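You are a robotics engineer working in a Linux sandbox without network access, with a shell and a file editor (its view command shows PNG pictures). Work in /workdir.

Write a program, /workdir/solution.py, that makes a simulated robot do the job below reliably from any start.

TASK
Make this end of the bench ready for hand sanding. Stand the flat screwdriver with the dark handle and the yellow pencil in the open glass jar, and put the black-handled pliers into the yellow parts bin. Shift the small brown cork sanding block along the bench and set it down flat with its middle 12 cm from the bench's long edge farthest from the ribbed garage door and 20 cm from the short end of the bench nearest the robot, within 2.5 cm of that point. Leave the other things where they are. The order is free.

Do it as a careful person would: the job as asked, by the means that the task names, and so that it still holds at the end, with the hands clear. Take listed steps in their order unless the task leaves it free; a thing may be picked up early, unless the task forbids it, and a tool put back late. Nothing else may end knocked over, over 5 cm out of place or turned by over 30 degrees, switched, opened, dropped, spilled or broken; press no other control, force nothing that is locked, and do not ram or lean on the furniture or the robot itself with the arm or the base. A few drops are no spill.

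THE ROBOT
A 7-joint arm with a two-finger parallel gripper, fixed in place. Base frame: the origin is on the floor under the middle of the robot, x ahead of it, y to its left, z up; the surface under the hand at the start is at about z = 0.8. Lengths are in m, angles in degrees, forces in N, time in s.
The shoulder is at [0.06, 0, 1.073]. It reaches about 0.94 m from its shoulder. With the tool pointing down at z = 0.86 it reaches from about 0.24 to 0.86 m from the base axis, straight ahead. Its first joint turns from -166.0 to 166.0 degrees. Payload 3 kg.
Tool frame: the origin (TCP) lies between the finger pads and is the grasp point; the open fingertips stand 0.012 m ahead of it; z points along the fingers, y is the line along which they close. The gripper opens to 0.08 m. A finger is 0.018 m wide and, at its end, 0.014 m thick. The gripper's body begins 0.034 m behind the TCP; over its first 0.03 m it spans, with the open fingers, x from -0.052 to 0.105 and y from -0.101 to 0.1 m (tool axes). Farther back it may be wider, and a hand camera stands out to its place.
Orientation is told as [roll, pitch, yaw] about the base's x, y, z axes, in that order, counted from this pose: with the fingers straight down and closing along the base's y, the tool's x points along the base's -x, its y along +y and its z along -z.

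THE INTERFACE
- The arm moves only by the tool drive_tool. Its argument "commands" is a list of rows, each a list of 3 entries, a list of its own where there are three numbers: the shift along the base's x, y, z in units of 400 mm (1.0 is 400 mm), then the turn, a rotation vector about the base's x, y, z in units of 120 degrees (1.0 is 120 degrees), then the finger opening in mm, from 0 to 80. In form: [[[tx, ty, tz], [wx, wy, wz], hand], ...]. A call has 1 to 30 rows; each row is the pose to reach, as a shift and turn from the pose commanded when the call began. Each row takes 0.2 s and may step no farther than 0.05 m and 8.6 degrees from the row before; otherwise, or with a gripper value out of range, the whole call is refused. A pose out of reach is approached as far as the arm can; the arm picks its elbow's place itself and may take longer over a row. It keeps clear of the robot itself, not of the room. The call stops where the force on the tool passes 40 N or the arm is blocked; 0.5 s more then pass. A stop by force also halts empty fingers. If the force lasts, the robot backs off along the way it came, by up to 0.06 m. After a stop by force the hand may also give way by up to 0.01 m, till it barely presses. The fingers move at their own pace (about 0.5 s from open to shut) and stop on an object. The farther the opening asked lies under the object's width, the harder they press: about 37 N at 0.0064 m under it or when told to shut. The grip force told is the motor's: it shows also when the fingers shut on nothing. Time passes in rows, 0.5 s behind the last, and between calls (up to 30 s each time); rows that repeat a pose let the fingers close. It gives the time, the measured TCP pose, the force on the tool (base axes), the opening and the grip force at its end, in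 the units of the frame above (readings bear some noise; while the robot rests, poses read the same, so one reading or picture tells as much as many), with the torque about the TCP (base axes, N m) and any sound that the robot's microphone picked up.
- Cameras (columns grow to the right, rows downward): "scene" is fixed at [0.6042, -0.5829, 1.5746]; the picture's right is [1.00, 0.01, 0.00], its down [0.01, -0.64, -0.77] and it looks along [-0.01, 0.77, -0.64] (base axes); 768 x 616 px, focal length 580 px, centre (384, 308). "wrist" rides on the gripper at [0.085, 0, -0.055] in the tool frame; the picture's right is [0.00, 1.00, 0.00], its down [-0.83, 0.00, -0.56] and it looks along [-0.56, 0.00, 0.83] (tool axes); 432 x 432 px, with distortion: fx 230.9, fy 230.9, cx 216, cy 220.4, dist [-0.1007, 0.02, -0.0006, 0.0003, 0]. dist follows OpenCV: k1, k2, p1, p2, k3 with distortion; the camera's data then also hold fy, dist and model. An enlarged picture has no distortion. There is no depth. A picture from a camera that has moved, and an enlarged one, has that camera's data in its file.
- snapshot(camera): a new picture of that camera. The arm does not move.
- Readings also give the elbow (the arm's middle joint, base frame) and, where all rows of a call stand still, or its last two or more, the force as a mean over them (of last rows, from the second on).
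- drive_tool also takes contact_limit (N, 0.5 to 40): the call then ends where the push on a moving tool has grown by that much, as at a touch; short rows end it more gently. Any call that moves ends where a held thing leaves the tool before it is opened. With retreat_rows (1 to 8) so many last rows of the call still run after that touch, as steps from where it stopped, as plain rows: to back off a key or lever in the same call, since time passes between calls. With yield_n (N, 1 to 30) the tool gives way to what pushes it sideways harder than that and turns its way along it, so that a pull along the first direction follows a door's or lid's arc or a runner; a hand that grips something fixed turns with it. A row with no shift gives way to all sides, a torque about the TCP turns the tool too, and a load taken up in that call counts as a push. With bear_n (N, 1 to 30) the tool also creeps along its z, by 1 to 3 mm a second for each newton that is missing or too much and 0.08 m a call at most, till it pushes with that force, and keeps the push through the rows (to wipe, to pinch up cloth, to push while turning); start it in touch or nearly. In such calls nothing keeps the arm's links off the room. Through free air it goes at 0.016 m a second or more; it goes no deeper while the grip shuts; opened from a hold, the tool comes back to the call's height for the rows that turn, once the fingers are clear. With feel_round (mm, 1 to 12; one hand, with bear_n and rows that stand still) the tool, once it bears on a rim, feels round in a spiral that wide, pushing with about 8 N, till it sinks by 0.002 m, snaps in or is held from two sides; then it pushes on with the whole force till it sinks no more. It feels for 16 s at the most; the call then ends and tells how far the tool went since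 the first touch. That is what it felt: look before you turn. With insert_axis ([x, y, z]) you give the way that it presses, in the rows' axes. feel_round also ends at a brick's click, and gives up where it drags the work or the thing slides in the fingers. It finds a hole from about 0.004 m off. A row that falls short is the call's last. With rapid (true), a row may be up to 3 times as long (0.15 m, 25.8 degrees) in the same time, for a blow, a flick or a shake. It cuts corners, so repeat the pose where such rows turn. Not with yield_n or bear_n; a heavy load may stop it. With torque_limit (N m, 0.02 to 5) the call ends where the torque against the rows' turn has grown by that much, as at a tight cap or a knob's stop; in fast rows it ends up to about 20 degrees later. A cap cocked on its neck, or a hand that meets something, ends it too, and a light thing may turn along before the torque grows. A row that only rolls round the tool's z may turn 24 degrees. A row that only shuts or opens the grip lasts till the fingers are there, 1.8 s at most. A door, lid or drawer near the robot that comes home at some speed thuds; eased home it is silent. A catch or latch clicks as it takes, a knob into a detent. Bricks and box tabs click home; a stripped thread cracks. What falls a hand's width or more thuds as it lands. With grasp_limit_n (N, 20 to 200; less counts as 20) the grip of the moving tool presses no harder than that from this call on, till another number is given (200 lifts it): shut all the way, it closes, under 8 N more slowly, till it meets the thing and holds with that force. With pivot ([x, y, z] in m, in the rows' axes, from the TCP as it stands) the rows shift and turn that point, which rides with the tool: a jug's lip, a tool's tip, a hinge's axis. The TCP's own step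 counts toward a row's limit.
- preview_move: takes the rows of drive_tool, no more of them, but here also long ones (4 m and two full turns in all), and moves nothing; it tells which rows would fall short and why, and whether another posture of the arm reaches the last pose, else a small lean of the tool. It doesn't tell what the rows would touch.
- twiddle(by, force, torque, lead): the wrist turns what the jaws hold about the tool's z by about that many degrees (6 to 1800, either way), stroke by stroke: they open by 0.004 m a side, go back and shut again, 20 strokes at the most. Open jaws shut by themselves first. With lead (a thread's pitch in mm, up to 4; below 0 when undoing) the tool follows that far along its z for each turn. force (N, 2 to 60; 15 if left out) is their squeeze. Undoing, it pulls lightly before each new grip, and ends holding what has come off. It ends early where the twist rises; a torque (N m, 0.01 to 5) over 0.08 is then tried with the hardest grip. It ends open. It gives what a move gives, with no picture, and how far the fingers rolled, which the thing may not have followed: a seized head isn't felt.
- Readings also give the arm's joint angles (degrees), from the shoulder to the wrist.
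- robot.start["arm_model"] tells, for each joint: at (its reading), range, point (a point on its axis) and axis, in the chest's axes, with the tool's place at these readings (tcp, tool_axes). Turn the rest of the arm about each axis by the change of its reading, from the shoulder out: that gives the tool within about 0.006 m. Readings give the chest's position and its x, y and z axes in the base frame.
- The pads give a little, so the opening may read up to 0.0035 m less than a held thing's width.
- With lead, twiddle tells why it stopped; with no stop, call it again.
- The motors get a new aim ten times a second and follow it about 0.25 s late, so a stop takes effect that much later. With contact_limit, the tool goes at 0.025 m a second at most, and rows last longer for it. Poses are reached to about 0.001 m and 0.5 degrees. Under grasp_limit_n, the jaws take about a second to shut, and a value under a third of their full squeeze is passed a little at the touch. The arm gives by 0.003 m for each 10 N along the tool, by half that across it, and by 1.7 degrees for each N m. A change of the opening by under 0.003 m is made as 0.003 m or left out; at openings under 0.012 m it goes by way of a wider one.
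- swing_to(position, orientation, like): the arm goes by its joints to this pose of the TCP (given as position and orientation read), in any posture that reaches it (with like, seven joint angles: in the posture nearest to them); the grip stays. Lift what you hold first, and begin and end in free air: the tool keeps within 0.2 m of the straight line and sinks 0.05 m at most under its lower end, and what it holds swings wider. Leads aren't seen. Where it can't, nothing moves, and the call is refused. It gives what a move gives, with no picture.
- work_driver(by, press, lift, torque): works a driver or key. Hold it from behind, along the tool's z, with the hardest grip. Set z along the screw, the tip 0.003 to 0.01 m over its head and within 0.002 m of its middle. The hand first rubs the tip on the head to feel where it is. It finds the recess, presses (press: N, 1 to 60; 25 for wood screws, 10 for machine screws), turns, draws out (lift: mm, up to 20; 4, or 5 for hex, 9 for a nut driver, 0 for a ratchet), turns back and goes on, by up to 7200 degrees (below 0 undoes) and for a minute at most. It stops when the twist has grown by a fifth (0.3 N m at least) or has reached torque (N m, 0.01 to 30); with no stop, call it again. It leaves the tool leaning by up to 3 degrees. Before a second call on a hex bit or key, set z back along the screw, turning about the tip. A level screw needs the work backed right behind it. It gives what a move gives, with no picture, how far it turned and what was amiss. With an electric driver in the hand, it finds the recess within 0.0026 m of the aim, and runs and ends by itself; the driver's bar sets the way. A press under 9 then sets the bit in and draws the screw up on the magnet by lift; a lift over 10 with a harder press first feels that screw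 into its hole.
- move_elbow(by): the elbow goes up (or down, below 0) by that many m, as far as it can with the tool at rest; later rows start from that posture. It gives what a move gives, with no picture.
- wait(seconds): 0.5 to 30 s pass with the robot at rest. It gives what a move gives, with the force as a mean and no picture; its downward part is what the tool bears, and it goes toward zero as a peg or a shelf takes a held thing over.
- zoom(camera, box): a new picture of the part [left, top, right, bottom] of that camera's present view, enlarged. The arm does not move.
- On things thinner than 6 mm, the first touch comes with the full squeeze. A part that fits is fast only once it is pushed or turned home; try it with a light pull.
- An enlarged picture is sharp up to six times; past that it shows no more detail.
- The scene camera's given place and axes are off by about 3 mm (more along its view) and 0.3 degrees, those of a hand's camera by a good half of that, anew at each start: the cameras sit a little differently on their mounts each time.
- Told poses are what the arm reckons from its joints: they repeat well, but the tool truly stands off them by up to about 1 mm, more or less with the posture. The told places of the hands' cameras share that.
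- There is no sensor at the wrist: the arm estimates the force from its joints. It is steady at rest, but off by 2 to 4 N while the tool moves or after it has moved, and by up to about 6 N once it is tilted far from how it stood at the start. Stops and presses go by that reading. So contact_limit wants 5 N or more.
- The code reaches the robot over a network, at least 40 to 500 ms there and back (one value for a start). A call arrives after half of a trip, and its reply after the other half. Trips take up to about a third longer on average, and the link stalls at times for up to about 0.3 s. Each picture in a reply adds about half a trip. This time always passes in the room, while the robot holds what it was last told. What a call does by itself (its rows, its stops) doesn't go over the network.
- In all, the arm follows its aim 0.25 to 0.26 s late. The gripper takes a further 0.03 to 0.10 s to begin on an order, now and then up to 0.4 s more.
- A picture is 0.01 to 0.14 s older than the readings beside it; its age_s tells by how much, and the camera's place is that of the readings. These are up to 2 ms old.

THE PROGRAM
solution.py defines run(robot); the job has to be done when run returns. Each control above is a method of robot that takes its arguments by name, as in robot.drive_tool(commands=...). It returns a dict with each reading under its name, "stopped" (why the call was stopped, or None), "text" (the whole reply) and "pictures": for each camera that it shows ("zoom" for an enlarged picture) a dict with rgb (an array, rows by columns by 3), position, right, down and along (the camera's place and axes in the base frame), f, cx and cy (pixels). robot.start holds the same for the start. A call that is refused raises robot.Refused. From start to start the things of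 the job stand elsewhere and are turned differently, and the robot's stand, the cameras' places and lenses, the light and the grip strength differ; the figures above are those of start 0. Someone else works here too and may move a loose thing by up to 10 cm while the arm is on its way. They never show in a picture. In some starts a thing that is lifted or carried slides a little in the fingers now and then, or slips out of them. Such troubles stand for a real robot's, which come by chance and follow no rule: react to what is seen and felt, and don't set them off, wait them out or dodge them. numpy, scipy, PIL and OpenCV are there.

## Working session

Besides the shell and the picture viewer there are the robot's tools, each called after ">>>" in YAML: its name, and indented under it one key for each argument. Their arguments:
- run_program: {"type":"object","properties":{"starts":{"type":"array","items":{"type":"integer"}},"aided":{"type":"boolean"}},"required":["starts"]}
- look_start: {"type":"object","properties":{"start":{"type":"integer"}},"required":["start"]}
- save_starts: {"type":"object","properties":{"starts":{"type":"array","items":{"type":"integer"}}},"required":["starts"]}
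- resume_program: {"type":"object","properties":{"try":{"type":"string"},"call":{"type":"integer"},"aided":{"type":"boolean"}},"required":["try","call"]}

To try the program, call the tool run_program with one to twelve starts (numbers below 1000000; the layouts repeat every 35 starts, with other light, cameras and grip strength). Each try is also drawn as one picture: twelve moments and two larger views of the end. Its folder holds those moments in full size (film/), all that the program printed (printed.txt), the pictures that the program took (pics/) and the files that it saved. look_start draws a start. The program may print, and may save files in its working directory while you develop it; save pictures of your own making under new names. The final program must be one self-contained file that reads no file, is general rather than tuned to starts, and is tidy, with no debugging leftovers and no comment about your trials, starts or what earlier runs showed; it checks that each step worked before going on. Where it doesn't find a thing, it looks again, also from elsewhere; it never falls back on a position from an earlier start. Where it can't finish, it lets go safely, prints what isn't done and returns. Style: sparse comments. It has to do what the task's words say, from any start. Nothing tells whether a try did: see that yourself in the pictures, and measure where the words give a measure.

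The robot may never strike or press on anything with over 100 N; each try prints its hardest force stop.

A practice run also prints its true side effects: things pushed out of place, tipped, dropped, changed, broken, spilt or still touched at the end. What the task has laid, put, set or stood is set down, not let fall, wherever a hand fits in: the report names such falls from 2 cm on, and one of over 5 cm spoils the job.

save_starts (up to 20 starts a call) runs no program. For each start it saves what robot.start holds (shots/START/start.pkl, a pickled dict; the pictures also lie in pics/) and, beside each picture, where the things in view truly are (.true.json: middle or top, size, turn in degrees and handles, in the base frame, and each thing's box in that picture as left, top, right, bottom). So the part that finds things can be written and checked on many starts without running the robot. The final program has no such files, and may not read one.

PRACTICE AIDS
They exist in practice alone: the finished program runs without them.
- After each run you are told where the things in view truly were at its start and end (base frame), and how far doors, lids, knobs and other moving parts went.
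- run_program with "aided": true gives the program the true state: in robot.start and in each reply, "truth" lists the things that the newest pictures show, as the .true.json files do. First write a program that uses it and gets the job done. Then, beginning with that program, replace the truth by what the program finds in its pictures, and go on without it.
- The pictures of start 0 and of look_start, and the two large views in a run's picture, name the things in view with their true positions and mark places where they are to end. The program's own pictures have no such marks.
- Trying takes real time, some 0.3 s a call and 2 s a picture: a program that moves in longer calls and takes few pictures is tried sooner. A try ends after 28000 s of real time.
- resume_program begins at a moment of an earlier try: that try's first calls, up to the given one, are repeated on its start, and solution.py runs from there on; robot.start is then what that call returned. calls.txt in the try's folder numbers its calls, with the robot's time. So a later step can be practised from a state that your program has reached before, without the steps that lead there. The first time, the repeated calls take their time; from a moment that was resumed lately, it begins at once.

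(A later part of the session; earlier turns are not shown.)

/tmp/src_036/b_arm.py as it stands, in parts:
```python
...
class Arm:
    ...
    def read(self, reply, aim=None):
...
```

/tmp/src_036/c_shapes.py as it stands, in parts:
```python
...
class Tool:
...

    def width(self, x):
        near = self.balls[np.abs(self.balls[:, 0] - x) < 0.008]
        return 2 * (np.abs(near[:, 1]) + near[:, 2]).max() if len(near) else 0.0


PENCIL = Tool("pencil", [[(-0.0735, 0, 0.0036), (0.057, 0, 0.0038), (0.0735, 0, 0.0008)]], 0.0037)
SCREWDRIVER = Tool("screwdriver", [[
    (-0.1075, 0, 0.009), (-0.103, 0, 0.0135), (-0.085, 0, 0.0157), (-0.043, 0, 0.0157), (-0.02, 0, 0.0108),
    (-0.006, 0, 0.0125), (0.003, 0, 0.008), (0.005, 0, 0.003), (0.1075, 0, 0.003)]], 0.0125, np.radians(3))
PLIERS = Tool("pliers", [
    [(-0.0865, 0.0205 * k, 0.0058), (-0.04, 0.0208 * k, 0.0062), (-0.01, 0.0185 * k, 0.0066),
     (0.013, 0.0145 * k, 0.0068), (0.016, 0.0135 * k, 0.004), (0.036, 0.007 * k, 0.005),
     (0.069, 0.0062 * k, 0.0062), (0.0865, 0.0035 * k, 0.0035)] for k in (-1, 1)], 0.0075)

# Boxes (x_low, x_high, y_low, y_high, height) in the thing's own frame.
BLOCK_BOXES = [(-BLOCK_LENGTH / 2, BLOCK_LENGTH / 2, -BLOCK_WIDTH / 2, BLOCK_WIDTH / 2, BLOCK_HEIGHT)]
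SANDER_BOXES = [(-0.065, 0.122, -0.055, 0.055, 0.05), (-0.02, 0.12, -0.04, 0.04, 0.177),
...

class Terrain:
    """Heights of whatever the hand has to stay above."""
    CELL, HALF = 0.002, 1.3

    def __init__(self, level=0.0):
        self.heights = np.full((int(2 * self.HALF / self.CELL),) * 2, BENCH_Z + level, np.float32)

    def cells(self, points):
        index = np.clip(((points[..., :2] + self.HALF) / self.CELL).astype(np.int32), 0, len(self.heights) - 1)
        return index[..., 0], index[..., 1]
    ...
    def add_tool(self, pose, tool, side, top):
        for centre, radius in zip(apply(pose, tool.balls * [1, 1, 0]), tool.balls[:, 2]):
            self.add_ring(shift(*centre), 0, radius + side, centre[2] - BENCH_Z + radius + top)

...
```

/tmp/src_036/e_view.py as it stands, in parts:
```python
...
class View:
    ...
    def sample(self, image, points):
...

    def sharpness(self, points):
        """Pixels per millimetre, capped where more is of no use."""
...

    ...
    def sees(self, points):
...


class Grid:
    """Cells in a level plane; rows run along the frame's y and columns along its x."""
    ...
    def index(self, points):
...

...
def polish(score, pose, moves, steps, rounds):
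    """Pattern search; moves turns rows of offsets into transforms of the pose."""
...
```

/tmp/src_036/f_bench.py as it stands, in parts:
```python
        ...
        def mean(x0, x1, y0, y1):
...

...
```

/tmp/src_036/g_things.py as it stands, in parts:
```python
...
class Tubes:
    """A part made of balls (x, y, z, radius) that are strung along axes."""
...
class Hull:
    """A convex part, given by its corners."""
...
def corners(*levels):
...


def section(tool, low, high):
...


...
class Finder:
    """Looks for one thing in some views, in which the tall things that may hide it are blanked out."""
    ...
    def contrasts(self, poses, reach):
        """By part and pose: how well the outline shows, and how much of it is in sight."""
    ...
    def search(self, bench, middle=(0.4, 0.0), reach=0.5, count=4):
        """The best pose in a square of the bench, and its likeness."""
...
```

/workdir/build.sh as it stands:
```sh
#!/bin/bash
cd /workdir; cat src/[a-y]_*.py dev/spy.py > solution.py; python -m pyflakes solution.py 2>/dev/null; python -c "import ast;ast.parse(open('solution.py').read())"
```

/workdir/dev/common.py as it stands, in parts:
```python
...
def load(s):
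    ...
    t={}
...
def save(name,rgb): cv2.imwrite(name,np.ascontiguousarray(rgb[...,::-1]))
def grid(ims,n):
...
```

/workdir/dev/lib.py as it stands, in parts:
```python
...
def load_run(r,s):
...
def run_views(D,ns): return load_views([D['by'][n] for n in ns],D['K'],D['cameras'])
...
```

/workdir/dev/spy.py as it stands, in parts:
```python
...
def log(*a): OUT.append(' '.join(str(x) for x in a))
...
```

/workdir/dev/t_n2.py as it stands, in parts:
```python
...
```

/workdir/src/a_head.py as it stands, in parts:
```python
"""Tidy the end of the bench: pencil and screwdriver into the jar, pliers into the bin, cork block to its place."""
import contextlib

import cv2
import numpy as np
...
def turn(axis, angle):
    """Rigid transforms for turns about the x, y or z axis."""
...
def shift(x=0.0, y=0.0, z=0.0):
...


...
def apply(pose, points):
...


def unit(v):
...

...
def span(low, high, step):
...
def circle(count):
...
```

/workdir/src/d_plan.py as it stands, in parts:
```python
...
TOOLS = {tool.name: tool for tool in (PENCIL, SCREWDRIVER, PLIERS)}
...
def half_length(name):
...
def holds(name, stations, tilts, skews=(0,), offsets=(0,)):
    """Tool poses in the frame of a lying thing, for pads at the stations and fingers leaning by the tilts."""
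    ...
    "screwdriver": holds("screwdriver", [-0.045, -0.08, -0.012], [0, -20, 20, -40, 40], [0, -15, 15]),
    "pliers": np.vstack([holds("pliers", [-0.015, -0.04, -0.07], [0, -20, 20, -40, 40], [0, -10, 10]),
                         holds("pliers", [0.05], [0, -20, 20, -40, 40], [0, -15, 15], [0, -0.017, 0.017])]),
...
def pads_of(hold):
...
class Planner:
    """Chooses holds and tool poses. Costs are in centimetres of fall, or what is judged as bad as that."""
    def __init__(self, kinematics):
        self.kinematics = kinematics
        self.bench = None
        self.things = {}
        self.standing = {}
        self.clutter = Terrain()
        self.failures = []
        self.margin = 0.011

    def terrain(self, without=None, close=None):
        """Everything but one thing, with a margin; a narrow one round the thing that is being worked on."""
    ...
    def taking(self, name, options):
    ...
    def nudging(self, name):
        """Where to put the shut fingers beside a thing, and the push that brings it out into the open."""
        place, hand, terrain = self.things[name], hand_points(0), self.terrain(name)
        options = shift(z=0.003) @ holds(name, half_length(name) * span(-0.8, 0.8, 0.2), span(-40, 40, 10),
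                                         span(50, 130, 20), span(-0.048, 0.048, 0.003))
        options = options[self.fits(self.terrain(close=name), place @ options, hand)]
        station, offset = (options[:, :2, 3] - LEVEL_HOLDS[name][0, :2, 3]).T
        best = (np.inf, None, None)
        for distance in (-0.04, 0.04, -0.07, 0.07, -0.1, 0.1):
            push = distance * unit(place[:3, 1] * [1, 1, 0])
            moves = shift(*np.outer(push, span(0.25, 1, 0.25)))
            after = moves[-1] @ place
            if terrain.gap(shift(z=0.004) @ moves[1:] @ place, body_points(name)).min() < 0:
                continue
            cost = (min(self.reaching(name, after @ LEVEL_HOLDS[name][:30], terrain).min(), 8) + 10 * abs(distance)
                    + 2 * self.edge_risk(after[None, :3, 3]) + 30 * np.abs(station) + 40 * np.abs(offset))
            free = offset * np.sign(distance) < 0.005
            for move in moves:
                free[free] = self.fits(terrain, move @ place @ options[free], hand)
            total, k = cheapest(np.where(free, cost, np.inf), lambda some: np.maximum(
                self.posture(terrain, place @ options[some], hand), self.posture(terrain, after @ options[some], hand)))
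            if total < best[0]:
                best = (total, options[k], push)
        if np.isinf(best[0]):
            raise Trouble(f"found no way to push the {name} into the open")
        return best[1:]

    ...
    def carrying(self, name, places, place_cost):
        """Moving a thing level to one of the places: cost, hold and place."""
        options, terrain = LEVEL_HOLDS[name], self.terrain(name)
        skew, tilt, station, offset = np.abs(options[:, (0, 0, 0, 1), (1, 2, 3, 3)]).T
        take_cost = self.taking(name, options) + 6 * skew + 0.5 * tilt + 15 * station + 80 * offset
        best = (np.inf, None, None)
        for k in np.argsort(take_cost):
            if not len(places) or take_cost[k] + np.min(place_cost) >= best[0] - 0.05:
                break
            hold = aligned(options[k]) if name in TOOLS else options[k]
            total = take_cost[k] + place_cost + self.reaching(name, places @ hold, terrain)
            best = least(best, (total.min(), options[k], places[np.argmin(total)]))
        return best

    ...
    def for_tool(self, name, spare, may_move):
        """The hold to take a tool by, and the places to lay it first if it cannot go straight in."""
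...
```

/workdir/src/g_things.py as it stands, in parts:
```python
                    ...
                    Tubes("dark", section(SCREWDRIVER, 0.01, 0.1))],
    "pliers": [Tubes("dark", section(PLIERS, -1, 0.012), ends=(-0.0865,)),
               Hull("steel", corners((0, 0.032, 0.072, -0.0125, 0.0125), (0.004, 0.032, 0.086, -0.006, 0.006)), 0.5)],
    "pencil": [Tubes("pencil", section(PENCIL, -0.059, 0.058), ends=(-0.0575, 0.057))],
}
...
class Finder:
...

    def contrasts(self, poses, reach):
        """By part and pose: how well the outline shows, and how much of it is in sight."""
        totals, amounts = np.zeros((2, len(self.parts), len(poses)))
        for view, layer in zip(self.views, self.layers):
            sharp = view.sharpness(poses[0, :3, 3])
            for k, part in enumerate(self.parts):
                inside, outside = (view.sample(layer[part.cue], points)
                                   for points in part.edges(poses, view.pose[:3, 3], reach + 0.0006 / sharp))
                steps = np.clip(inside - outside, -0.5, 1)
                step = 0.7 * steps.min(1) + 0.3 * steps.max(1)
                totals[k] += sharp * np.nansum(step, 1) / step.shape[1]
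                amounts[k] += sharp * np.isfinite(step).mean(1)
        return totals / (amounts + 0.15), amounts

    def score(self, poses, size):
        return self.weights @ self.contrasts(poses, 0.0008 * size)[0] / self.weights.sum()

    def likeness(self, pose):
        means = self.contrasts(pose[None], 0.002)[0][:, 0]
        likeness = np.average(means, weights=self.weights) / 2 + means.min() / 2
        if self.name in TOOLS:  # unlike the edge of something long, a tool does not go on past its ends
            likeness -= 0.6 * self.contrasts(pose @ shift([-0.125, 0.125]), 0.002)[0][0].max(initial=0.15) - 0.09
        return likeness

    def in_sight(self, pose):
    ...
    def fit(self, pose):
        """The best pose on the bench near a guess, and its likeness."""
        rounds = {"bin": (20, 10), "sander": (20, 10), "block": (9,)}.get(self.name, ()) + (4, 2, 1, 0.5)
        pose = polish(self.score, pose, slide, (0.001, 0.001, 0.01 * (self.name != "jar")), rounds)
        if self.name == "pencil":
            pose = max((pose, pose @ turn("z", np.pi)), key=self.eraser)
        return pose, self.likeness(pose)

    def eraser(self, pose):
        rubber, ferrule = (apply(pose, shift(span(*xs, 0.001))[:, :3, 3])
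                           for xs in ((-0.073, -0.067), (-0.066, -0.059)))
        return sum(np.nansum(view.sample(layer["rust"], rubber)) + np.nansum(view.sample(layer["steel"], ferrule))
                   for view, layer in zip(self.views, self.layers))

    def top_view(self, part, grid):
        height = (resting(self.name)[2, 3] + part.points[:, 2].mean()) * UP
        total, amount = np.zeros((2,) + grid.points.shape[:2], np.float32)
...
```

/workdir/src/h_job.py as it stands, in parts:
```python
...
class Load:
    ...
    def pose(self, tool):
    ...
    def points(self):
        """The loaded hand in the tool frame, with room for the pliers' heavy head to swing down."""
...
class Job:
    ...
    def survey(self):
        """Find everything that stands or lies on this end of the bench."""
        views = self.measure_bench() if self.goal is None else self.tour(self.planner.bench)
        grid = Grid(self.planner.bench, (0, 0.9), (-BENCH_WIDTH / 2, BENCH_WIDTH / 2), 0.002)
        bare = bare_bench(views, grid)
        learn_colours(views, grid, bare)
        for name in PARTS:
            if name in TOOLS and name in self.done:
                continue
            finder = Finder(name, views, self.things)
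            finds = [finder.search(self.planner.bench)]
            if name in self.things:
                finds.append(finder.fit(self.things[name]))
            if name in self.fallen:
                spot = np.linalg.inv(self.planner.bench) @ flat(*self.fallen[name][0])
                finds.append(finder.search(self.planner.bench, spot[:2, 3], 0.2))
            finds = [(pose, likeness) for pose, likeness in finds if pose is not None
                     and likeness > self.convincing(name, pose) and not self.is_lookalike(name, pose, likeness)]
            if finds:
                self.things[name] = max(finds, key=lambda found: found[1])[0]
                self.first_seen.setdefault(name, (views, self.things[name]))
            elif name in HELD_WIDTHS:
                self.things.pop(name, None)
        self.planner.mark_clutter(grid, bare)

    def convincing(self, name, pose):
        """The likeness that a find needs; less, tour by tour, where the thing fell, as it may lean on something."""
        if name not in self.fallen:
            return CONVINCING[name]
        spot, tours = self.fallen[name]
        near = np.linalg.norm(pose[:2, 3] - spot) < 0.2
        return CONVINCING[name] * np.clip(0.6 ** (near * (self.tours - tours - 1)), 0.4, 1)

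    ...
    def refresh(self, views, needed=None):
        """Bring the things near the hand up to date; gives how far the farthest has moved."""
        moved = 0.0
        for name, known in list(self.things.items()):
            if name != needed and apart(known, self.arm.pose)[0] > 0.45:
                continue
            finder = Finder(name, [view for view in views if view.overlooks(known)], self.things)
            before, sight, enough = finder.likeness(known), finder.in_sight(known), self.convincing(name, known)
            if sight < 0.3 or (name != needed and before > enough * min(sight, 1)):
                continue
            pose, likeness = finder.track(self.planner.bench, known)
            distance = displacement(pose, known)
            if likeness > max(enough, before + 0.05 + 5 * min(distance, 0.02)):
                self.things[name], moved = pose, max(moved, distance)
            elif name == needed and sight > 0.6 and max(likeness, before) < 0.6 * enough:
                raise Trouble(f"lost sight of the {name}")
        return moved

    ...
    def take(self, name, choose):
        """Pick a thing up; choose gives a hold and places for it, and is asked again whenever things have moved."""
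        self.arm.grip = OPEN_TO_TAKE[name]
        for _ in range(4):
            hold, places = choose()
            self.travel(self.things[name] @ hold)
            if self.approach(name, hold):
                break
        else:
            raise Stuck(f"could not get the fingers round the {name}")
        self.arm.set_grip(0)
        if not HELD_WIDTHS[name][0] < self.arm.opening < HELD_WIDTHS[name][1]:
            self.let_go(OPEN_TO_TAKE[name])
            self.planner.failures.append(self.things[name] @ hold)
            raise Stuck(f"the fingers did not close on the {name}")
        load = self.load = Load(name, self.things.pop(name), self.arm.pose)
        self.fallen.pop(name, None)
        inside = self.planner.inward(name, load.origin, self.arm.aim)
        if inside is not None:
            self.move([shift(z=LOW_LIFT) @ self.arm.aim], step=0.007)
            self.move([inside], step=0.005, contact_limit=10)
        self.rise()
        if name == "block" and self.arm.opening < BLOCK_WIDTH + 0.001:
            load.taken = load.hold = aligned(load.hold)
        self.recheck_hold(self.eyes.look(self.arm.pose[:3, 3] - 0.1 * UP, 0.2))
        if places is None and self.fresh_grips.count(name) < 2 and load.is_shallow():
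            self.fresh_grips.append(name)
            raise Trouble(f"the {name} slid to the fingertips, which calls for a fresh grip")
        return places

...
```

```bash
cd /workdir/dev; cat vw.py | head -30; awk '/== nudge/{f=1} f' ../runs/037_start150/log.txt | head -42 | cut -c1-130
```

```text
from lib import *
import sys
ims=[]
for a in sys.argv[1:]:
    r,s,ns=a.split(':'); D=load_run(r,s)
    for n in map(int,ns.split(',')):
        x=D['by'][n]; th=dict(x['things'])
        if x['held']: th[x['held'][0]]=x['pose']@np.linalg.inv(x['held'][1])
        im=draw(run_views(D,[n])[0],th,400); cv2.putText(im,f'{s}:{n}',(4,14),0,.5,(0,255,0)); ims.append(im)
save('/workdir/v.png',grid(ims,3))
== nudge pliers cpu 70
99 drive 454.4 [0.71, -0.159, 0.992] q [1, 26, -18, 95, 9, 60, -36] F 0.0 op 0.0   
   see pliers [ 0.719 -0.192  0.808] -73 err [6. 2.] [0.61]
102 drive 460.1 [0.71, -0.159, 0.876] q [0, 35, -15, 99, 12, 47, -37] F 0.4 op 0.0   
   see pliers [ 0.721 -0.192  0.808] -73 err [8. 2.] [0.64]
105 drive 463.1 [0.71, -0.159, 0.828] q [-2, 40, -14, 99, 13, 43, -38] F 1.0 op 0.0   
106 drive 465.4 [0.71, -0.159, 0.812] q [-2, 42, -13, 98, 13, 41, -38] F 2.8 op 0.0   
107 drive 466.2 [0.71, -0.159, 0.814] q [-2, 42, -13, 98, 13, 42, -38] F 0.7 op 0.0   
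   see pliers [ 0.722 -0.19   0.808] -72 err [9. 4.] [0.31]
   MOVED pliers [0.713, -0.194, 0.808] [0.684, -0.203, 0.808] -74.0 -59.0 tilt 1
110 drive 470.1 [0.672, -0.17, 0.814] q [-3, 37, -14, 107, 13, 37, -40] F 1.7 op 0.0   
111 drive 470.8 [0.677, -0.169, 0.814] q [-2, 38, -13, 106, 13, 38, -40] F 0.9 op 0.0   
112 drive 472.1 [0.677, -0.169, 0.834] q [-2, 35, -14, 106, 12, 40, -40] F 0.6 op 0.0   
113 drive 474.3 [0.677, -0.169, 0.992] q [0, 21, -16, 103, 7, 57, -36] F 0.8 op 0.0   
== survey cpu 72
114 drive 478.1 [0.705, -0.154, 1.206] q [0, 23, -23, 69, 20, 92, 36] F 0.2 op 0.0   
117 drive 484.3 [0.837, 0.187, 1.173] q [21, 39, -8, 53, -9, 70, -39] F 1.4 op 0.0   
120 drive 487.9 [0.511, 0.193, 1.205] q [28, -8, 1, 107, -12, 89, -56] F 0.9 op 0.0   
123 drive 492.3 [0.706, 0.397, 1.145] q [30, 32, 5, 66, -12, 70, -142] F 1.1 op 0.0   
   see bin [0.904 0.219 0.8  ] -59 err [-3. -2.] [0.73]
   see sander [ 0.808 -0.069  0.8  ] 97 err [-2. -2.] [0.4]
   see jar [0.58  0.329 0.8  ] 135 err [-1. -0.] [0.46]
   see block [ 0.401 -0.052  0.8  ] -45 err [-1.  0.] [0.87]
   see pliers [ 0.69  -0.2    0.808] -58 err [6. 3.] [0.34]
== take pliers cpu 82
126 drive 510.2 [0.67, 0.018, 1.043] q [23, 8, -20, 117, -12, 46, 0] F 0.7 op 0.0761   
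127 drive 513.0 [0.655, -0.144, 0.994] q [21, 14, -34, 119, -5, 40, 50] F 0.4 op 0.0761   
   see pliers [ 0.69  -0.2    0.808] -59 err [6. 3.] [0.35]
130 drive 519.7 [0.655, -0.144, 0.874] q [16, 27, -28, 122, 2, 25, 48] F 1.2 op 0.0761   
   see pliers [ 0.69  -0.2    0.808] -58 err [6. 3.] [0.3]
133 drive 523.6 [0.655, -0.143, 0.827] q [13, 33, -25, 121, 5, 20, 47] F 1.1 op 0.0761   
134 drive 526.2 [0.655, -0.143, 0.814] q [13, 34, -24, 120, 5, 19, 47] F 1.3 op 0.0761  stopped in row 9: the force on the tool ch
135 drive 526.9 [0.654, -0.143, 0.815] q [13, 34, -24, 121, 5, 18, 47] F 0.5 op 0.0761   
   see pliers [ 0.69  -0.2    0.808] -58 err [6. 3.] [0.35]
   MOVED pliers [0.684, -0.203, 0.808] [0.703, -0.193, 0.808] -59.0 -57.0 tilt 1
138 drive 529.9 [0.655, -0.143, 0.815] q [13, 34, -24, 120, 5, 19, 46] F 0.9 op 0.0127   
139 drive 531.6 [0.655, -0.144, 0.815] q [13, 34, -24, 120, 5, 19, 47] F 1.0 op 0.0756   
140 drive 532.8 [0.654, -0.143, 0.834] q [14, 32, -26, 121, 4, 21, 47] F 1.7 op 0.0756   
141 drive 534.9 [0.654, -0.144, 0.994] q [21, 13, -33, 119, -6, 40, 51] F -0.3 op 0.0756   
PRINT pliers: the fingers did not close on the pliers
== put_aside cpu 88
== survey cpu 88
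```

```bash
cd /workdir/dev; cat > t_crop.py <<'EOF'
from lib import *
import sys
ims=[]
for a in sys.argv[1:]:
    r,s,ns=a.split(':'); D=load_run(r,s)
    for n in map(int,ns.split(',')):
        x=D['by'][n]; v=run_views(D,[n])[0]; c=x['truth']['pliers']['centre']
        g=Grid(shift(c[0],c[1],.81),(-.13,.13),(-.13,.13),.26/330); im=v.sample(v.rgb.astype(np.float32),g.points)
        im=np.ascontiguousarray((255*np.clip(np.nan_to_num(im)/200,0,1)**.7).astype(np.uint8)[::-1]); cv2.putText(im,f'{s}:{n}',(4,14),0,.5,(0,255,0)); ims.append(im)
save('/workdir/v.png',grid(ims,4))
EOF
python t_crop.py 037:150:100,108,128,136 038:159:$(awk '/== nudge/{f=1} f' ../runs/038_start159/log.txt | sed -n 2p | awk '{print $1+1","$1+9","$1+16","$1+19}')
```

```text
Traceback (most recent call last):
  File "/workdir/dev/t_crop.py", line 7, in <module>
    x=D['by'][n]; v=run_views(D,[n])[0]; c=x['truth']['pliers']['centre']
      ~~~~~~~^^^
KeyError: 89
```

View /workdir/v.png

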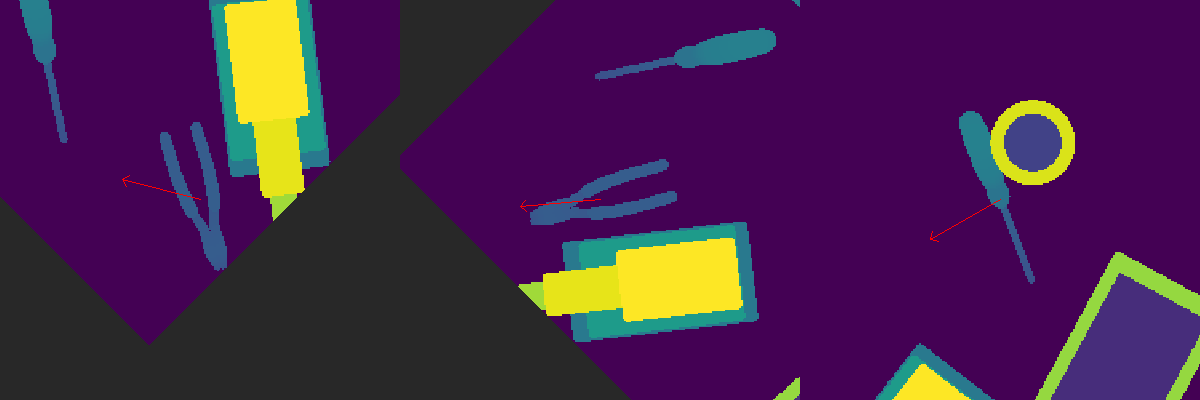

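```bash
cd /workdir/dev; python -c "
from lib import *
print([x['n'] for x in load_run('038',159)['pics'] if 78<x['n']<125 and x['cam']=='wrist'])"; python t_crop.py 037:150:100,108,128,136 038:159:$(python -c "
from lib import *
L=[x['n'] for x in load_run('038',159)['pics'] if 78<x['n']<125 and x['cam']=='wrist']; print(','.join(str(L[k]) for k in (0,2,7,9)))")
```

```text
[82, 90, 93, 96, 99, 102, 105, 110, 117, 120, 123]
```

View /workdir/v.png

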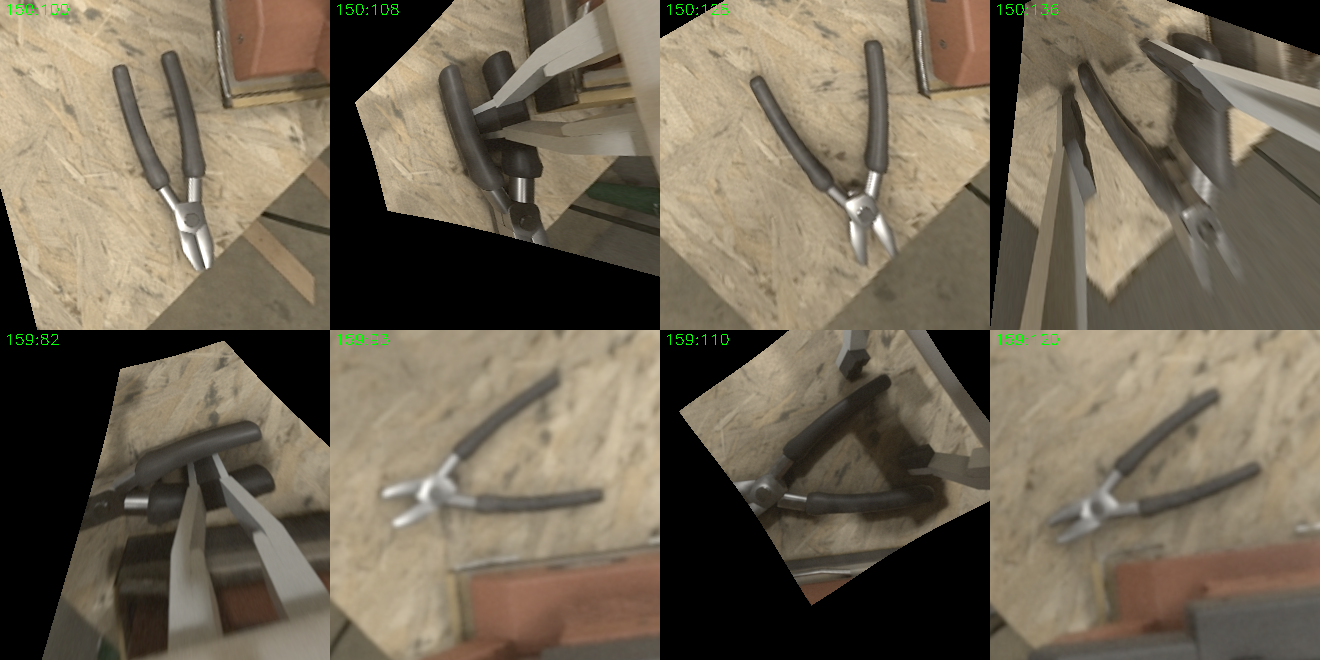

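```bash
cd /workdir/dev; cat > t_open.py <<'EOF'
from lib import *
import re
ims=[]
for d in sorted(glob.glob('/workdir/runs/0[1-3]*_start*')):
    if not os.path.exists(d+'/log.txt') or not os.path.exists(d+'/pics.pkl'): continue
    L=open(d+'/log.txt').read().split('\n'); o=[]; wait=False; n=0
    for l in L:
        m=re.match(r'(\d+) ',l)
        if m: n=int(m[1])
        if 'pliers slipped' in l: wait=True
        if wait and l.startswith('   see pliers'):
            o.append((n,l.split()[-1])); wait=False
    if o: print(d.split('/')[-1],o)
EOF
python t_open.py
```

```text
012_start71 [(148, '[0.44]')]
013_start86 [(124, '[0.65]')]
013_start88 [(138, '[0.27]')]
026_start103 [(69, '[0.57]')]
027_start111 [(97, '[0.59]'), (128, '[0.34]')]
028_start124 [(70, '[0.59]')]
028_start127 [(101, '[0.53]')]
032_start134 [(107, '[0.29]'), (220, '[0.54]')]
032_start135 [(87, '[0.15]')]
034_start146 [(108, '[0.6]'), (137, '[0.59]'), (220, '[0.15]')]
034_start153 [(133, '[0.61]')]
034_start174 [(102, '[0.59]'), (133, '[0.27]')]
036_start140 [(108, '[0.5]'), (138, '[0.38]'), (169, '[0.53]'), (198, '[0.45]')]
036_start141 [(133, '[0.51]'), (165, '[0.16]')]
036_start146 [(171, '[0.11]')]
036_start147 [(113, '[0.54]'), (142, '[0.32]'), (346, '[0.58]'), (377, '[0.61]')]
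036_start150 [(139, '[0.57]'), (469, '[0.57]'), (499, '[0.59]'), (532, '[0.63]')]
036_start155 [(107, '[0.54]'), (136, '[0.54]'), (168, '[0.46]'), (197, '[0.44]'), (304, '[0.39]')]
036_start159 [(155, '[0.62]'), (186, '[0.54]'), (218, '[0.64]')]
036_start170 [(125, '[0.56]'), (156, '[0.16]')]
```

```bash
cd /workdir/dev; cat > t_crop2.py <<'EOF'
from lib import *
import sys
ims=[]
for a in sys.argv[1:]:
    r,s,n=a.split(':'); D=load_run(r,s); n=int(n)
    P=[x for x in D['pics'] if n-10<=x['n']<=n+2]; V=run_views(D,[x['n'] for x in P]); c=np.array(P[-1]['truth']['pliers']['centre'])
    g=Grid(shift(c[0],c[1],.81),(-.13,.13),(-.13,.13),.26/300)
    v=max(V,key=lambda v:v.sees(g.points[60:-60:9,60:-60:9]).mean()**3*unit(v.pose[:3,3]-c)[2]**2*v.sharpness(c)); im=v.sample(v.rgb.astype(np.float32),g.points)
    im=np.ascontiguousarray((255*np.clip(np.nan_to_num(im)/200,0,1)**.7).astype(np.uint8)[::-1]); cv2.putText(im,a,(4,14),0,.5,(0,255,0)); ims.append(im)
save('/workdir/v.png',grid(ims,4))
EOF
python t_crop2.py 012:71:148 013:88:138 027:111:128 032:134:107 034:174:133 036:140:138 036:147:142 036:155:304
```

```text
(no output)
```

View /workdir/v.png

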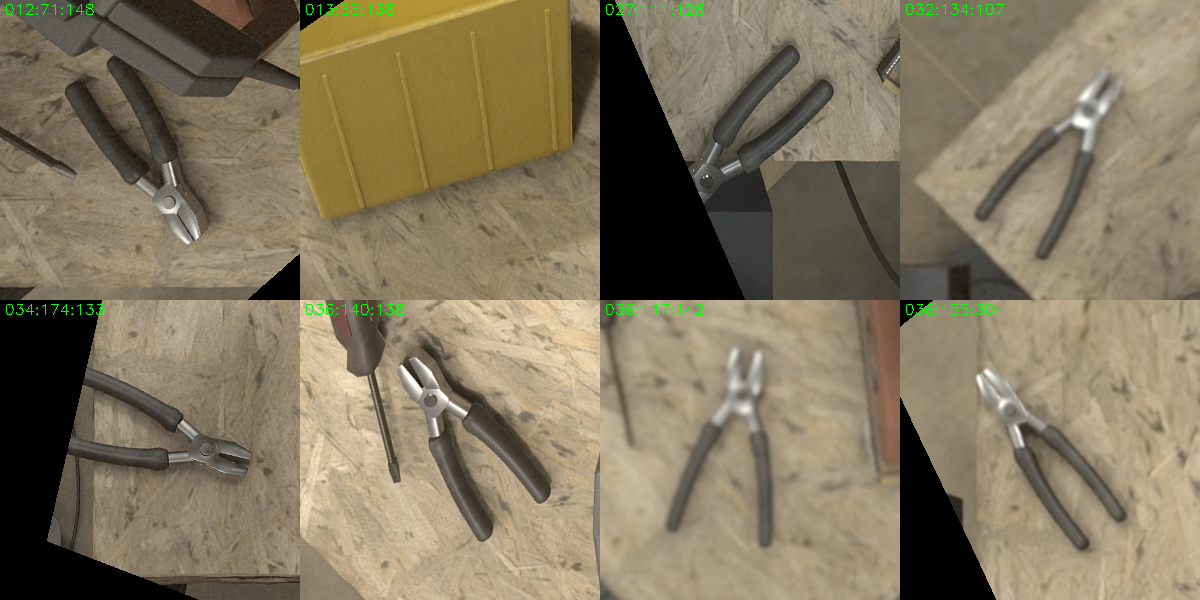

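```bash
cd /workdir; grep -n "\.width(\|add_tool\|self.parts\|PARTS" src/*.py | cut -c1-170; sed -n 1,14p src/g_things.py
```

```text
src/c_shapes.py:115:    def add_tool(self, pose, tool, side, top):
src/d_plan.py:147:                terrain.add_tool(pose, TOOLS[name], 0.4 * side, 0.4 * top)
src/d_plan.py:156:            terrain.add_tool(self.things["jar"] @ self.standing["screwdriver"], SCREWDRIVER, self.margin, 0.01)
src/g_things.py:70:PARTS = {
src/g_things.py:85:HIDING = {"bin": [1.04 * PARTS["bin"][0].points], "block": [1.06 * PARTS["block"][0].points],
src/g_things.py:97:        self.name, self.views, self.parts = name, views, PARTS[name]
src/g_things.py:98:        self.weights = np.array([part.weight for part in self.parts])
src/g_things.py:101:        cues = {part.cue for part in self.parts} | ({"rust", "steel"} if name == "pencil" else set())
src/g_things.py:106:        totals, amounts = np.zeros((2, len(self.parts), len(poses)))
src/g_things.py:109:            for k, part in enumerate(self.parts):
src/g_things.py:162:        for part in self.parts:
src/h_job.py:201:        for name in PARTS:


# ---------------------------------------------------------------- finding things

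class Tubes:
    """A part made of balls (x, y, z, radius) that are strung along axes."""

    def __init__(self, cue, balls, axes=(1.0, 0, 0), ends=(), weight=1.0):
        self.cue, self.weight, self.ends = cue, weight, ends
        self.points, self.radii = balls[:, :3], balls[:, 3:]
        self.axes = np.broadcast_to(axes, self.points.shape)
        self.halo = max(0.005, 0.5 * self.radii.mean())

    def edges(self, poses, eye, reach):
```

```bash
cd /workdir; python - <<'EOF'
def sub(f,a,b,n=1):
    s=open(f).read(); assert s.count(a)==n,(f,a,s.count(a)); open(f,'w').write(s.replace(a,b))
C='src/c_shapes.py'
sub(C,'''
    def width(self, x):
        near = self.balls[np.abs(self.balls[:, 0] - x) < 0.008]
        return 2 * (np.abs(near[:, 1]) + near[:, 2]).max() if len(near) else 0.0
''','')
sub(C,''' for k in (-1, 1)], 0.0075)
''',''' for k in (-1, 1)], 0.0075)
PLIERS_HINGE = 0.045
SPREADS = np.radians(span(0, 28, 4))
''')
sub(C,'''class Terrain:
''','''def gaping(rows, spread):
    """Rows (x, y, ...) of the pliers' shape when they lie open by an angle."""
    rows = rows.copy()
    rows[:, 1] += np.sign(rows[:, 1]) * np.tan(spread / 2) * np.abs(rows[:, 0] - PLIERS_HINGE)
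    return rows


class Terrain:
''')
sub(C,'''    def add_tool(self, pose, tool, side, top):
        for centre, radius in zip(apply(pose, tool.balls * [1, 1, 0]), tool.balls[:, 2]):''','''    def add_balls(self, pose, balls, side, top):
        for centre, radius in zip(apply(pose, balls * [1, 1, 0]), balls[:, 2]):''')
P='src/d_plan.py'
sub(P,'''                terrain.add_tool(pose, TOOLS[name], 0.4 * side, 0.4 * top)''','''                terrain.add_balls(pose, gaping(TOOLS[name].balls, self.spread * (name == "pliers")),
                                  0.4 * side, 0.4 * top)''')
sub(P,'''terrain.add_tool(self.things["jar"] @ self.standing["screwdriver"], SCREWDRIVER, self.margin, 0.01)''','''terrain.add_balls(self.things["jar"] @ self.standing["screwdriver"], SCREWDRIVER.balls, self.margin, 0.01)''')
sub(P,'''        self.standing = {}
''','''        self.standing = {}
        self.spread = 0.0
''')
sub(P,'''holds("pliers", [-0.015, -0.04, -0.07], [0, -20, 20, -40, 40], [0, -10, 10])''','''holds("pliers", [-0.015, 0.003, -0.04, -0.07], [0, -20, 20, -40, 40], [0, -10, 10])''')
sub(P,'''        take_cost = self.taking(name, options) + 6 * skew + 0.5 * tilt + 15 * station + 80 * offset
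''','''        take_cost = self.taking(name, options) + 6 * skew + 0.5 * tilt + 15 * station + 80 * offset
        if name == "pliers":  # a grip on the handles shuts them, one on the head does not
            take_cost += 20 * self.spread * (options[:, 0, 3] > 0.03)
''')
sub(P,'''        options = shift(z=0.003) @ holds(name, half_length(name) * span(-0.8, 0.8, 0.2), span(-40, 40, 10),
                                         span(50, 130, 20), span(-0.048, 0.048, 0.003))
''','''        options = shift(z=0.003) @ holds(name, half_length(name) * span(-0.8, 0.8, 0.2), span(-40, 40, 10),
                                         span(50, 130, 20), np.outer((-1, 1), span(0.015, 0.054, 0.003)).ravel())
''')
sub(P,'''free = offset * np.sign(distance) < 0.005''','''free = offset * distance < 0''')
G='src/g_things.py'
sub(G,'''PARTS = {
''','''def pliers_parts(spread):
    head = corners((0, 0.032, 0.072, -0.0125, 0.0125), (0.004, 0.032, 0.086, -0.006, 0.006))
    return [Tubes("dark", gaping(section(PLIERS, -1, 0.012), spread), ends=(-0.0865,)),
            Hull("steel", gaping(head, spread), 0.5)]


PARTS = {
''')
sub(G,'''    "pliers": [Tubes("dark", section(PLIERS, -1, 0.012), ends=(-0.0865,)),
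               Hull("steel", corners((0, 0.032, 0.072, -0.0125, 0.0125), (0.004, 0.032, 0.086, -0.006, 0.006)), 0.5)],
''','''    "pliers": pliers_parts(0),
''')
sub(G,'''        self.weights = np.array([part.weight for part in self.parts])
''','''        self.spreads = SPREADS if name == "pliers" else [0]
        self.weights = np.array([part.weight for part in self.parts])
''')
sub(G,'''    def contrasts(self, poses, reach):
        """By part and pose: how well the outline shows, and how much of it is in sight."""
        totals, amounts = np.zeros((2, len(self.parts), len(poses)))
''','''    def contrasts(self, poses, reach, spread=0):
        """By part and pose: how well the outline shows, and how much of it is in sight."""
        parts = pliers_parts(spread) if spread else self.parts
        totals, amounts = np.zeros((2, len(parts), len(poses)))
''')
sub(G,'''            for k, part in enumerate(self.parts):''','''            for k, part in enumerate(parts):''')
sub(G,'''    def score(self, poses, size):
        return self.weights @ self.contrasts(poses, 0.0008 * size)[0] / self.weights.sum()

    def likeness(self, pose):
        means = self.contrasts(pose[None], 0.002)[0][:, 0]
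        likeness = np.average(means, weights=self.weights) / 2 + means.min() / 2
        if self.name in TOOLS:  # unlike the edge of something long, a tool does not go on past its ends
            likeness -= 0.6 * self.contrasts(pose @ shift([-0.125, 0.125]), 0.002)[0][0].max(initial=0.15) - 0.09
        return likeness
''','''    def score(self, poses, size, spread=0):
        return self.weights @ self.contrasts(poses, 0.0008 * size, spread)[0] / self.weights.sum()

    def likeness(self, pose):
        means = self.contrasts(pose[None], 0.002, self.spread(pose))[0][:, 0]
        likeness = np.average(means, weights=self.weights) / 2 + means.min() / 2
        if self.name in TOOLS:  # unlike the edge of something long, a tool does not go on past its ends
            likeness -= 0.6 * self.contrasts(pose @ shift([-0.125, 0.125]), 0.002)[0][0].max(initial=0.15) - 0.09
        return likeness

    def spread(self, pose):
        """The angle by which the thing lies open."""
        if self.name != "pliers":
            return 0
        return max(SPREADS, key=lambda spread: self.score(pose[None], 2, spread)[0] - 0.02 * (spread > 0))
''')
sub(G,'''        self.spreads = SPREADS if name == "pliers" else [0]
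''','')
sub(G,'''            pose = max((pose, pose @ turn("z", np.pi)), key=self.eraser)
        return pose, self.likeness(pose)
''','''            pose = max((pose, pose @ turn("z", np.pi)), key=self.eraser)
        if self.name == "pliers" and 0.1 < self.likeness(pose) < 0.55:
            pose = max([pose] + [self.fit_open(pose, spread) for spread in SPREADS[1:]], key=self.likeness)
        return pose, self.likeness(pose)

    def fit_open(self, pose, spread):
        """The best pose of pliers that lie open by an angle, from one that fits their head and one handle."""
        score = functools.partial(self.score, spread=spread)
        guesses = pose @ shift(PLIERS_HINGE) @ turn("z", span(-0.6, 0.6, 0.03)) @ shift(-PLIERS_HINGE)
        return polish(score, guesses[np.argmax(score(guesses, 3))], slide, (0.001, 0.001, 0.01), (3, 1))
''')
sub('src/a_head.py','import contextlib\n','import contextlib\nimport functools\n')
J='src/h_job.py'
sub(J,'''                self.things[name] = max(finds, key=lambda found: found[1])[0]
''','''                self.record(finder, max(finds, key=lambda found: found[1])[0])
''')
sub(J,'''    def convincing(self, name, pose):''','''    def record(self, finder, pose):
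        self.things[finder.name] = pose
        if finder.name == "pliers":
            self.planner.spread = finder.spread(pose)

    def convincing(self, name, pose):''')
sub(J,'''                self.things[name], moved = pose, max(moved, distance)
''','''                self.record(finder, pose)
                moved = max(moved, distance)
''')
sub(J,'''        self.fallen.pop(name, None)
''','''        self.fallen.pop(name, None)
        if name == "pliers" and pads_of(load.hold)[0] < 0.03:
            self.planner.spread = 0.0
''')
EOF
cd dev; cat > t_open2.py <<'EOF'
from lib import *
import sys,time
ims=[]
for a in sys.argv[1:]:
    r,s,n=a.split(':'); D=load_run(r,s); n=int(n)
    P=[x for x in D['pics'] if x['n']<=n][-8:]; V=run_views(D,[x['n'] for x in P]); c=np.array(P[-1]['truth']['pliers']['centre'])
    f=Finder('pliers',V,P[-1]['things']); t0=time.time(); pose,l=f.search(D['bench']); sp=f.spread(pose); dt=time.time()-t0
    pl=Planner(D['K']); pl.bench=D['bench']; pl.things.update(P[-1]['things']); pl.things['pliers']=pose; pl.spread=sp
    try: h,places=pl.for_tool('pliers',D['goal'],True); plan=(pads_of(h).round(3),places is not None)
    except Trouble: plan=None
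    print(a,'like %.2f spread %.0f err %s %.0fs'%(l,np.degrees(sp),((pose[:2,3]-c[:2])*1000).round(),dt),plan,flush=True)
    g=Grid(shift(*pose[:2,3],.81),(-.13,.13),(-.13,.13),.26/260)
    v=max(V,key=lambda v:v.sees(g.points[60:-60:9,60:-60:9]).mean()**3*unit(v.pose[:3,3]-c)[2]**2*v.sharpness(c)); im=v.sample(v.rgb.astype(np.float32),g.points)
    im=np.ascontiguousarray((255*np.clip(np.nan_to_num(im)/200,0,1)**.7).astype(np.uint8))
    for x in g.index(apply(pose,gaping(PLIERS.balls,sp)*[1,1,0])): cv2.circle(im,(int(x[0]),int(x[1])),1,(0,255,255),-1)
    im=np.ascontiguousarray(im[::-1]); cv2.putText(im,a,(4,14),0,.5,(0,255,0)); ims.append(im)
save('/workdir/v.png',grid(ims,5))
EOF
python t_open2.py 012:71:148 027:111:128 032:134:107 034:174:133 036:140:138 036:147:142 036:155:304 037:150:125 038:159:97 038:159:124 034:146:220 036:141:165 036:146:171 036:170:156 036:150:139
```

```text
012:71:148 like 0.24 spread 0 err [-7. -6.] 11s (array([-0.066,  0.   ,  0.006]), False)
027:111:128 like 0.52 spread 0 err [47. 50.] 6s (array([ 0.05 , -0.017,  0.006]), True)
032:134:107 like 0.23 spread 12 err [ 8. -6.] 12s (array([0.003, 0.   , 0.002]), True)
034:174:133 like 0.24 spread 8 err [ 7. 12.] 10s (array([0.003, 0.   , 0.005]), True)
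036:140:138 like 0.46 spread 8 err [9. 7.] 6s (array([0.003, 0.   , 0.002]), True)
036:147:142 like 0.52 spread 20 err [-16.  -1.] 5s (array([0.003, 0.   , 0.002]), True)
036:155:304 like 0.35 spread 0 err [-7. -5.] 9s (array([-0.066,  0.   ,  0.004]), False)
037:150:125 like 0.47 spread 28 err [14.  9.] 5s (array([ 0.05 , -0.017,  0.002]), True)
038:159:97 like 0.23 spread 0 err [-1.  0.] 14s None
038:159:124 like 0.34 spread 12 err [-7. 12.] 9s None
034:146:220 like 0.23 spread 12 err [14.  4.] 11s (array([0.003, 0.   , 0.006]), True)
036:141:165 like 0.16 spread 0 err [-820.  360.] 11s None
036:146:171 like 0.19 spread 0 err [280. -17.] 11s (array([0.05 , 0.   , 0.005]), True)
036:170:156 like 0.22 spread 0 err [ 230. -146.] 14s (array([-0.066,  0.   ,  0.006]), False)
036:150:139 like 0.47 spread 0 err [6. 2.] 7s None
```

View /workdir/v.png

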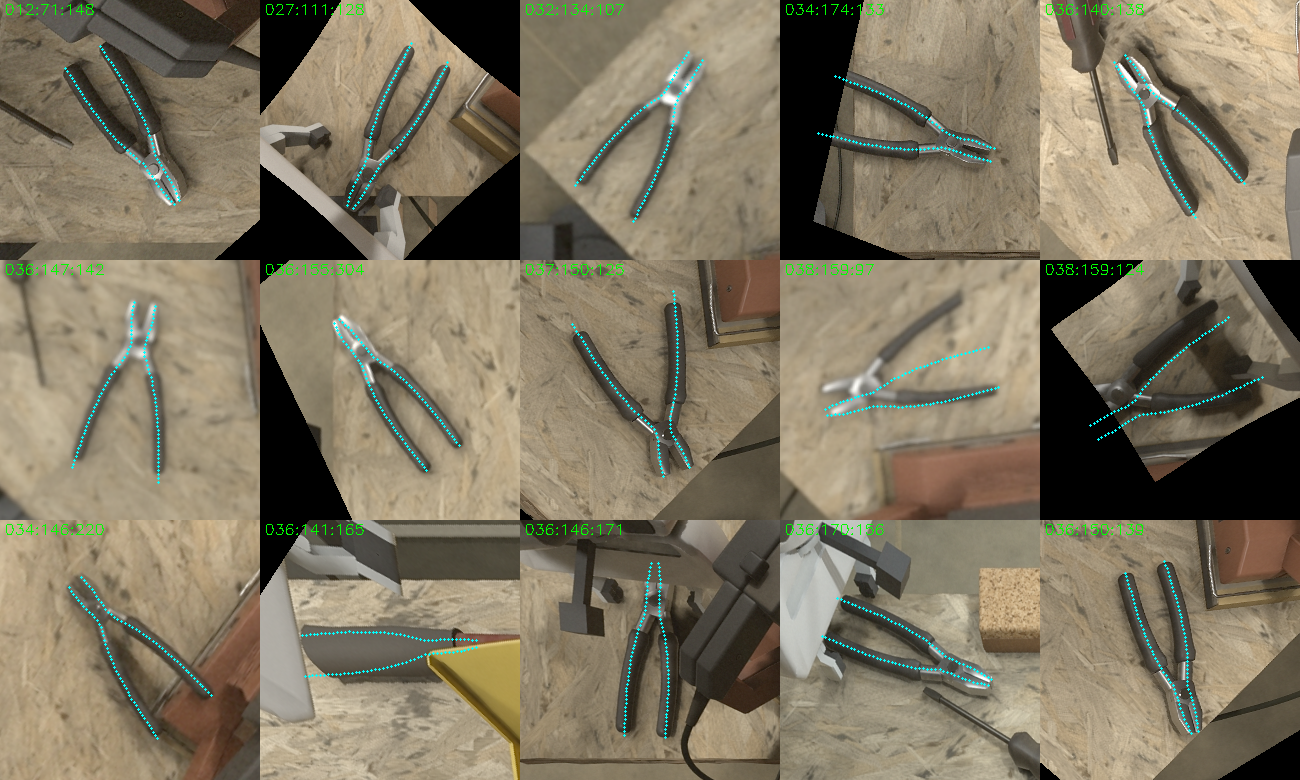

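```bash
cd /workdir/dev; python - <<'EOF'
s=open('t_open2.py').read()
s=s.replace("P=[x for x in D['pics'] if x['n']<=n][-8:];","P=[x for x in D['pics'] if x['n']>survey_at(r,s,n)][:8];")
s=s.replace("ims=[]\n","""ims=[]
import re
def survey_at(r,s,n):
    k=sv=0
    for l in open(f'/workdir/runs/{r}_start{s}/log.txt'):
        m=re.match(r'(\\d+) ',l)
        if m: k=int(m[1])
        if l.startswith('== survey') and k<n: sv=k+2*0
    D=load_run(r,s); return min(x['n'] for x in D['pics'] if x['n']>sv and x['n']-1 not in D['by'] and any(f'{x["n"]-1} '==l[:len(str(x["n"]-1))+1] and x['n']-1>sv for l in open(f'/workdir/runs/{r}_start{s}/log.txt')))-1
""",1).replace("if x['n']>survey_at(r,s,n)]","if x['n']>n0]").replace("n=int(n)\n","n=int(n); n0=survey_at(r,s,n)\n")
open('t_open2.py','w').write(s)
EOF
python t_open2.py 012:71:148 027:111:128 032:134:107 034:174:133 036:140:138 036:147:142 036:155:304 037:150:125 038:159:97 038:159:124 034:146:220 036:141:165 036:146:171 036:170:156 036:150:139
```

```text
012:71:148 like 0.47 spread 4 err [-8. -4.] 8s (array([-0.066,  0.   ,  0.005]), False)
027:111:128 like 0.34 spread 0 err [-4.  8.] 13s (array([0.05 , 0.   , 0.002]), True)
032:134:107 like 0.49 spread 12 err [ 8. -7.] 6s (array([0.003, 0.   , 0.002]), True)
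034:174:133 like 0.49 spread 8 err [ 6. 14.] 6s (array([0.003, 0.   , 0.005]), True)
036:140:138 like 0.56 spread 8 err [9. 6.] 7s (array([0.003, 0.   , 0.002]), True)
036:147:142 like 0.55 spread 20 err [-16.  -1.] 6s (array([0.003, 0.   , 0.002]), True)
036:155:304 like 0.40 spread 0 err [-6. -5.] 10s (array([-0.066,  0.   ,  0.004]), False)
037:150:125 like 0.47 spread 28 err [14.  9.] 5s (array([ 0.05 , -0.017,  0.002]), True)
038:159:97 like 0.41 spread 24 err [-13.  15.] 6s None
038:159:124 like 0.58 spread 12 err [-7. 11.] 7s None
034:146:220 like 0.26 spread 12 err [14.  4.] 8s (array([0.003, 0.   , 0.006]), True)
036:141:165 like 0.16 spread 0 err [-828.  358.] 8s None
036:146:171 like 0.12 spread 8 err [651. 492.] 9s None
036:170:156 like 0.18 spread 8 err [ 330. -218.] 14s (array([0.003, 0.   , 0.002]), True)
036:150:139 like 0.57 spread 0 err [6. 1.] 5s None
```

View /workdir/v.png

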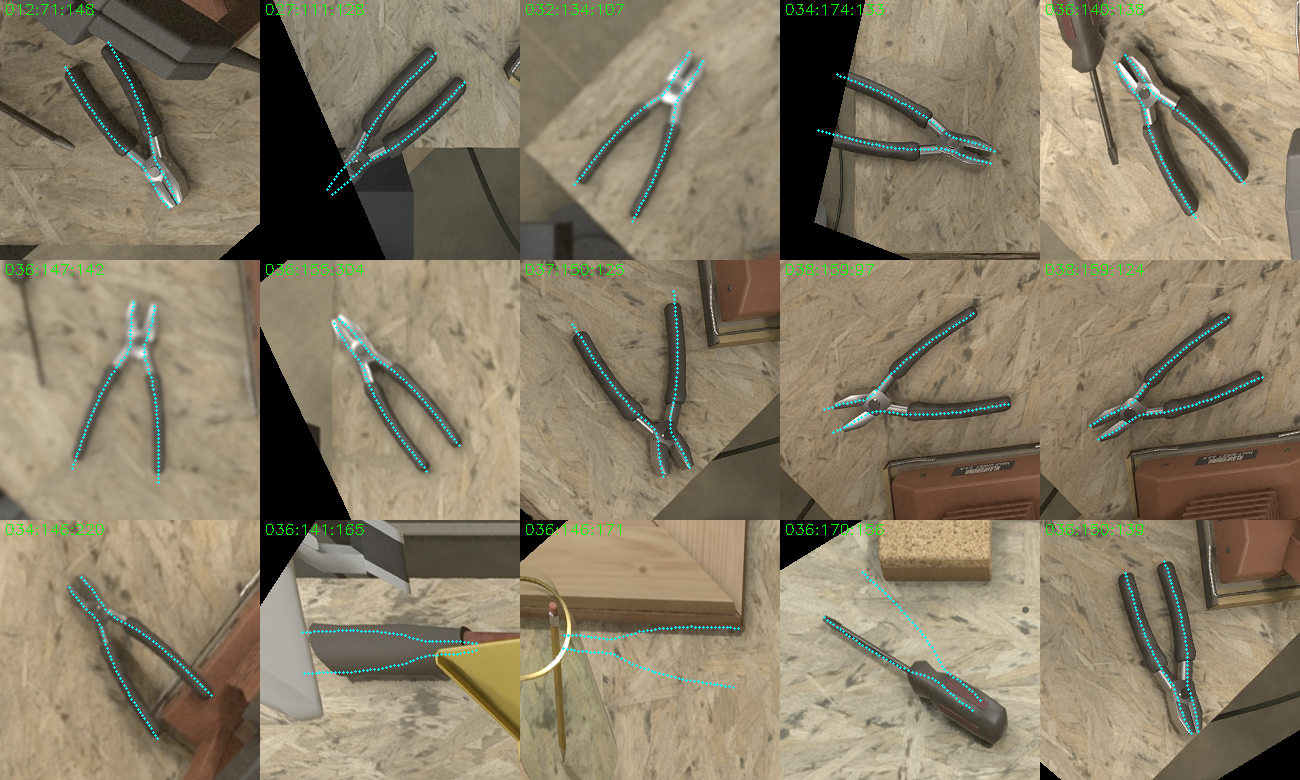

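```bash
cd /workdir; ./build.sh; cd dev; python t_n2.py 036:150 036:159 036:155
```

```text
036:150 141 pliers [0.017 0.035 0.011] axis [ 0.    0.34 -0.94] [-0.038 -0.012 -0.   ]
False
036:159 220 pliers [0.052 0.022 0.011] axis [ 0.    0.64 -0.77] [-0.011  0.039 -0.   ]
False
036:155 261 screwdriver [0.043 0.02  0.008] axis [-0.01  0.16 -0.99] [-0.037 -0.014 -0.   ]
False
```

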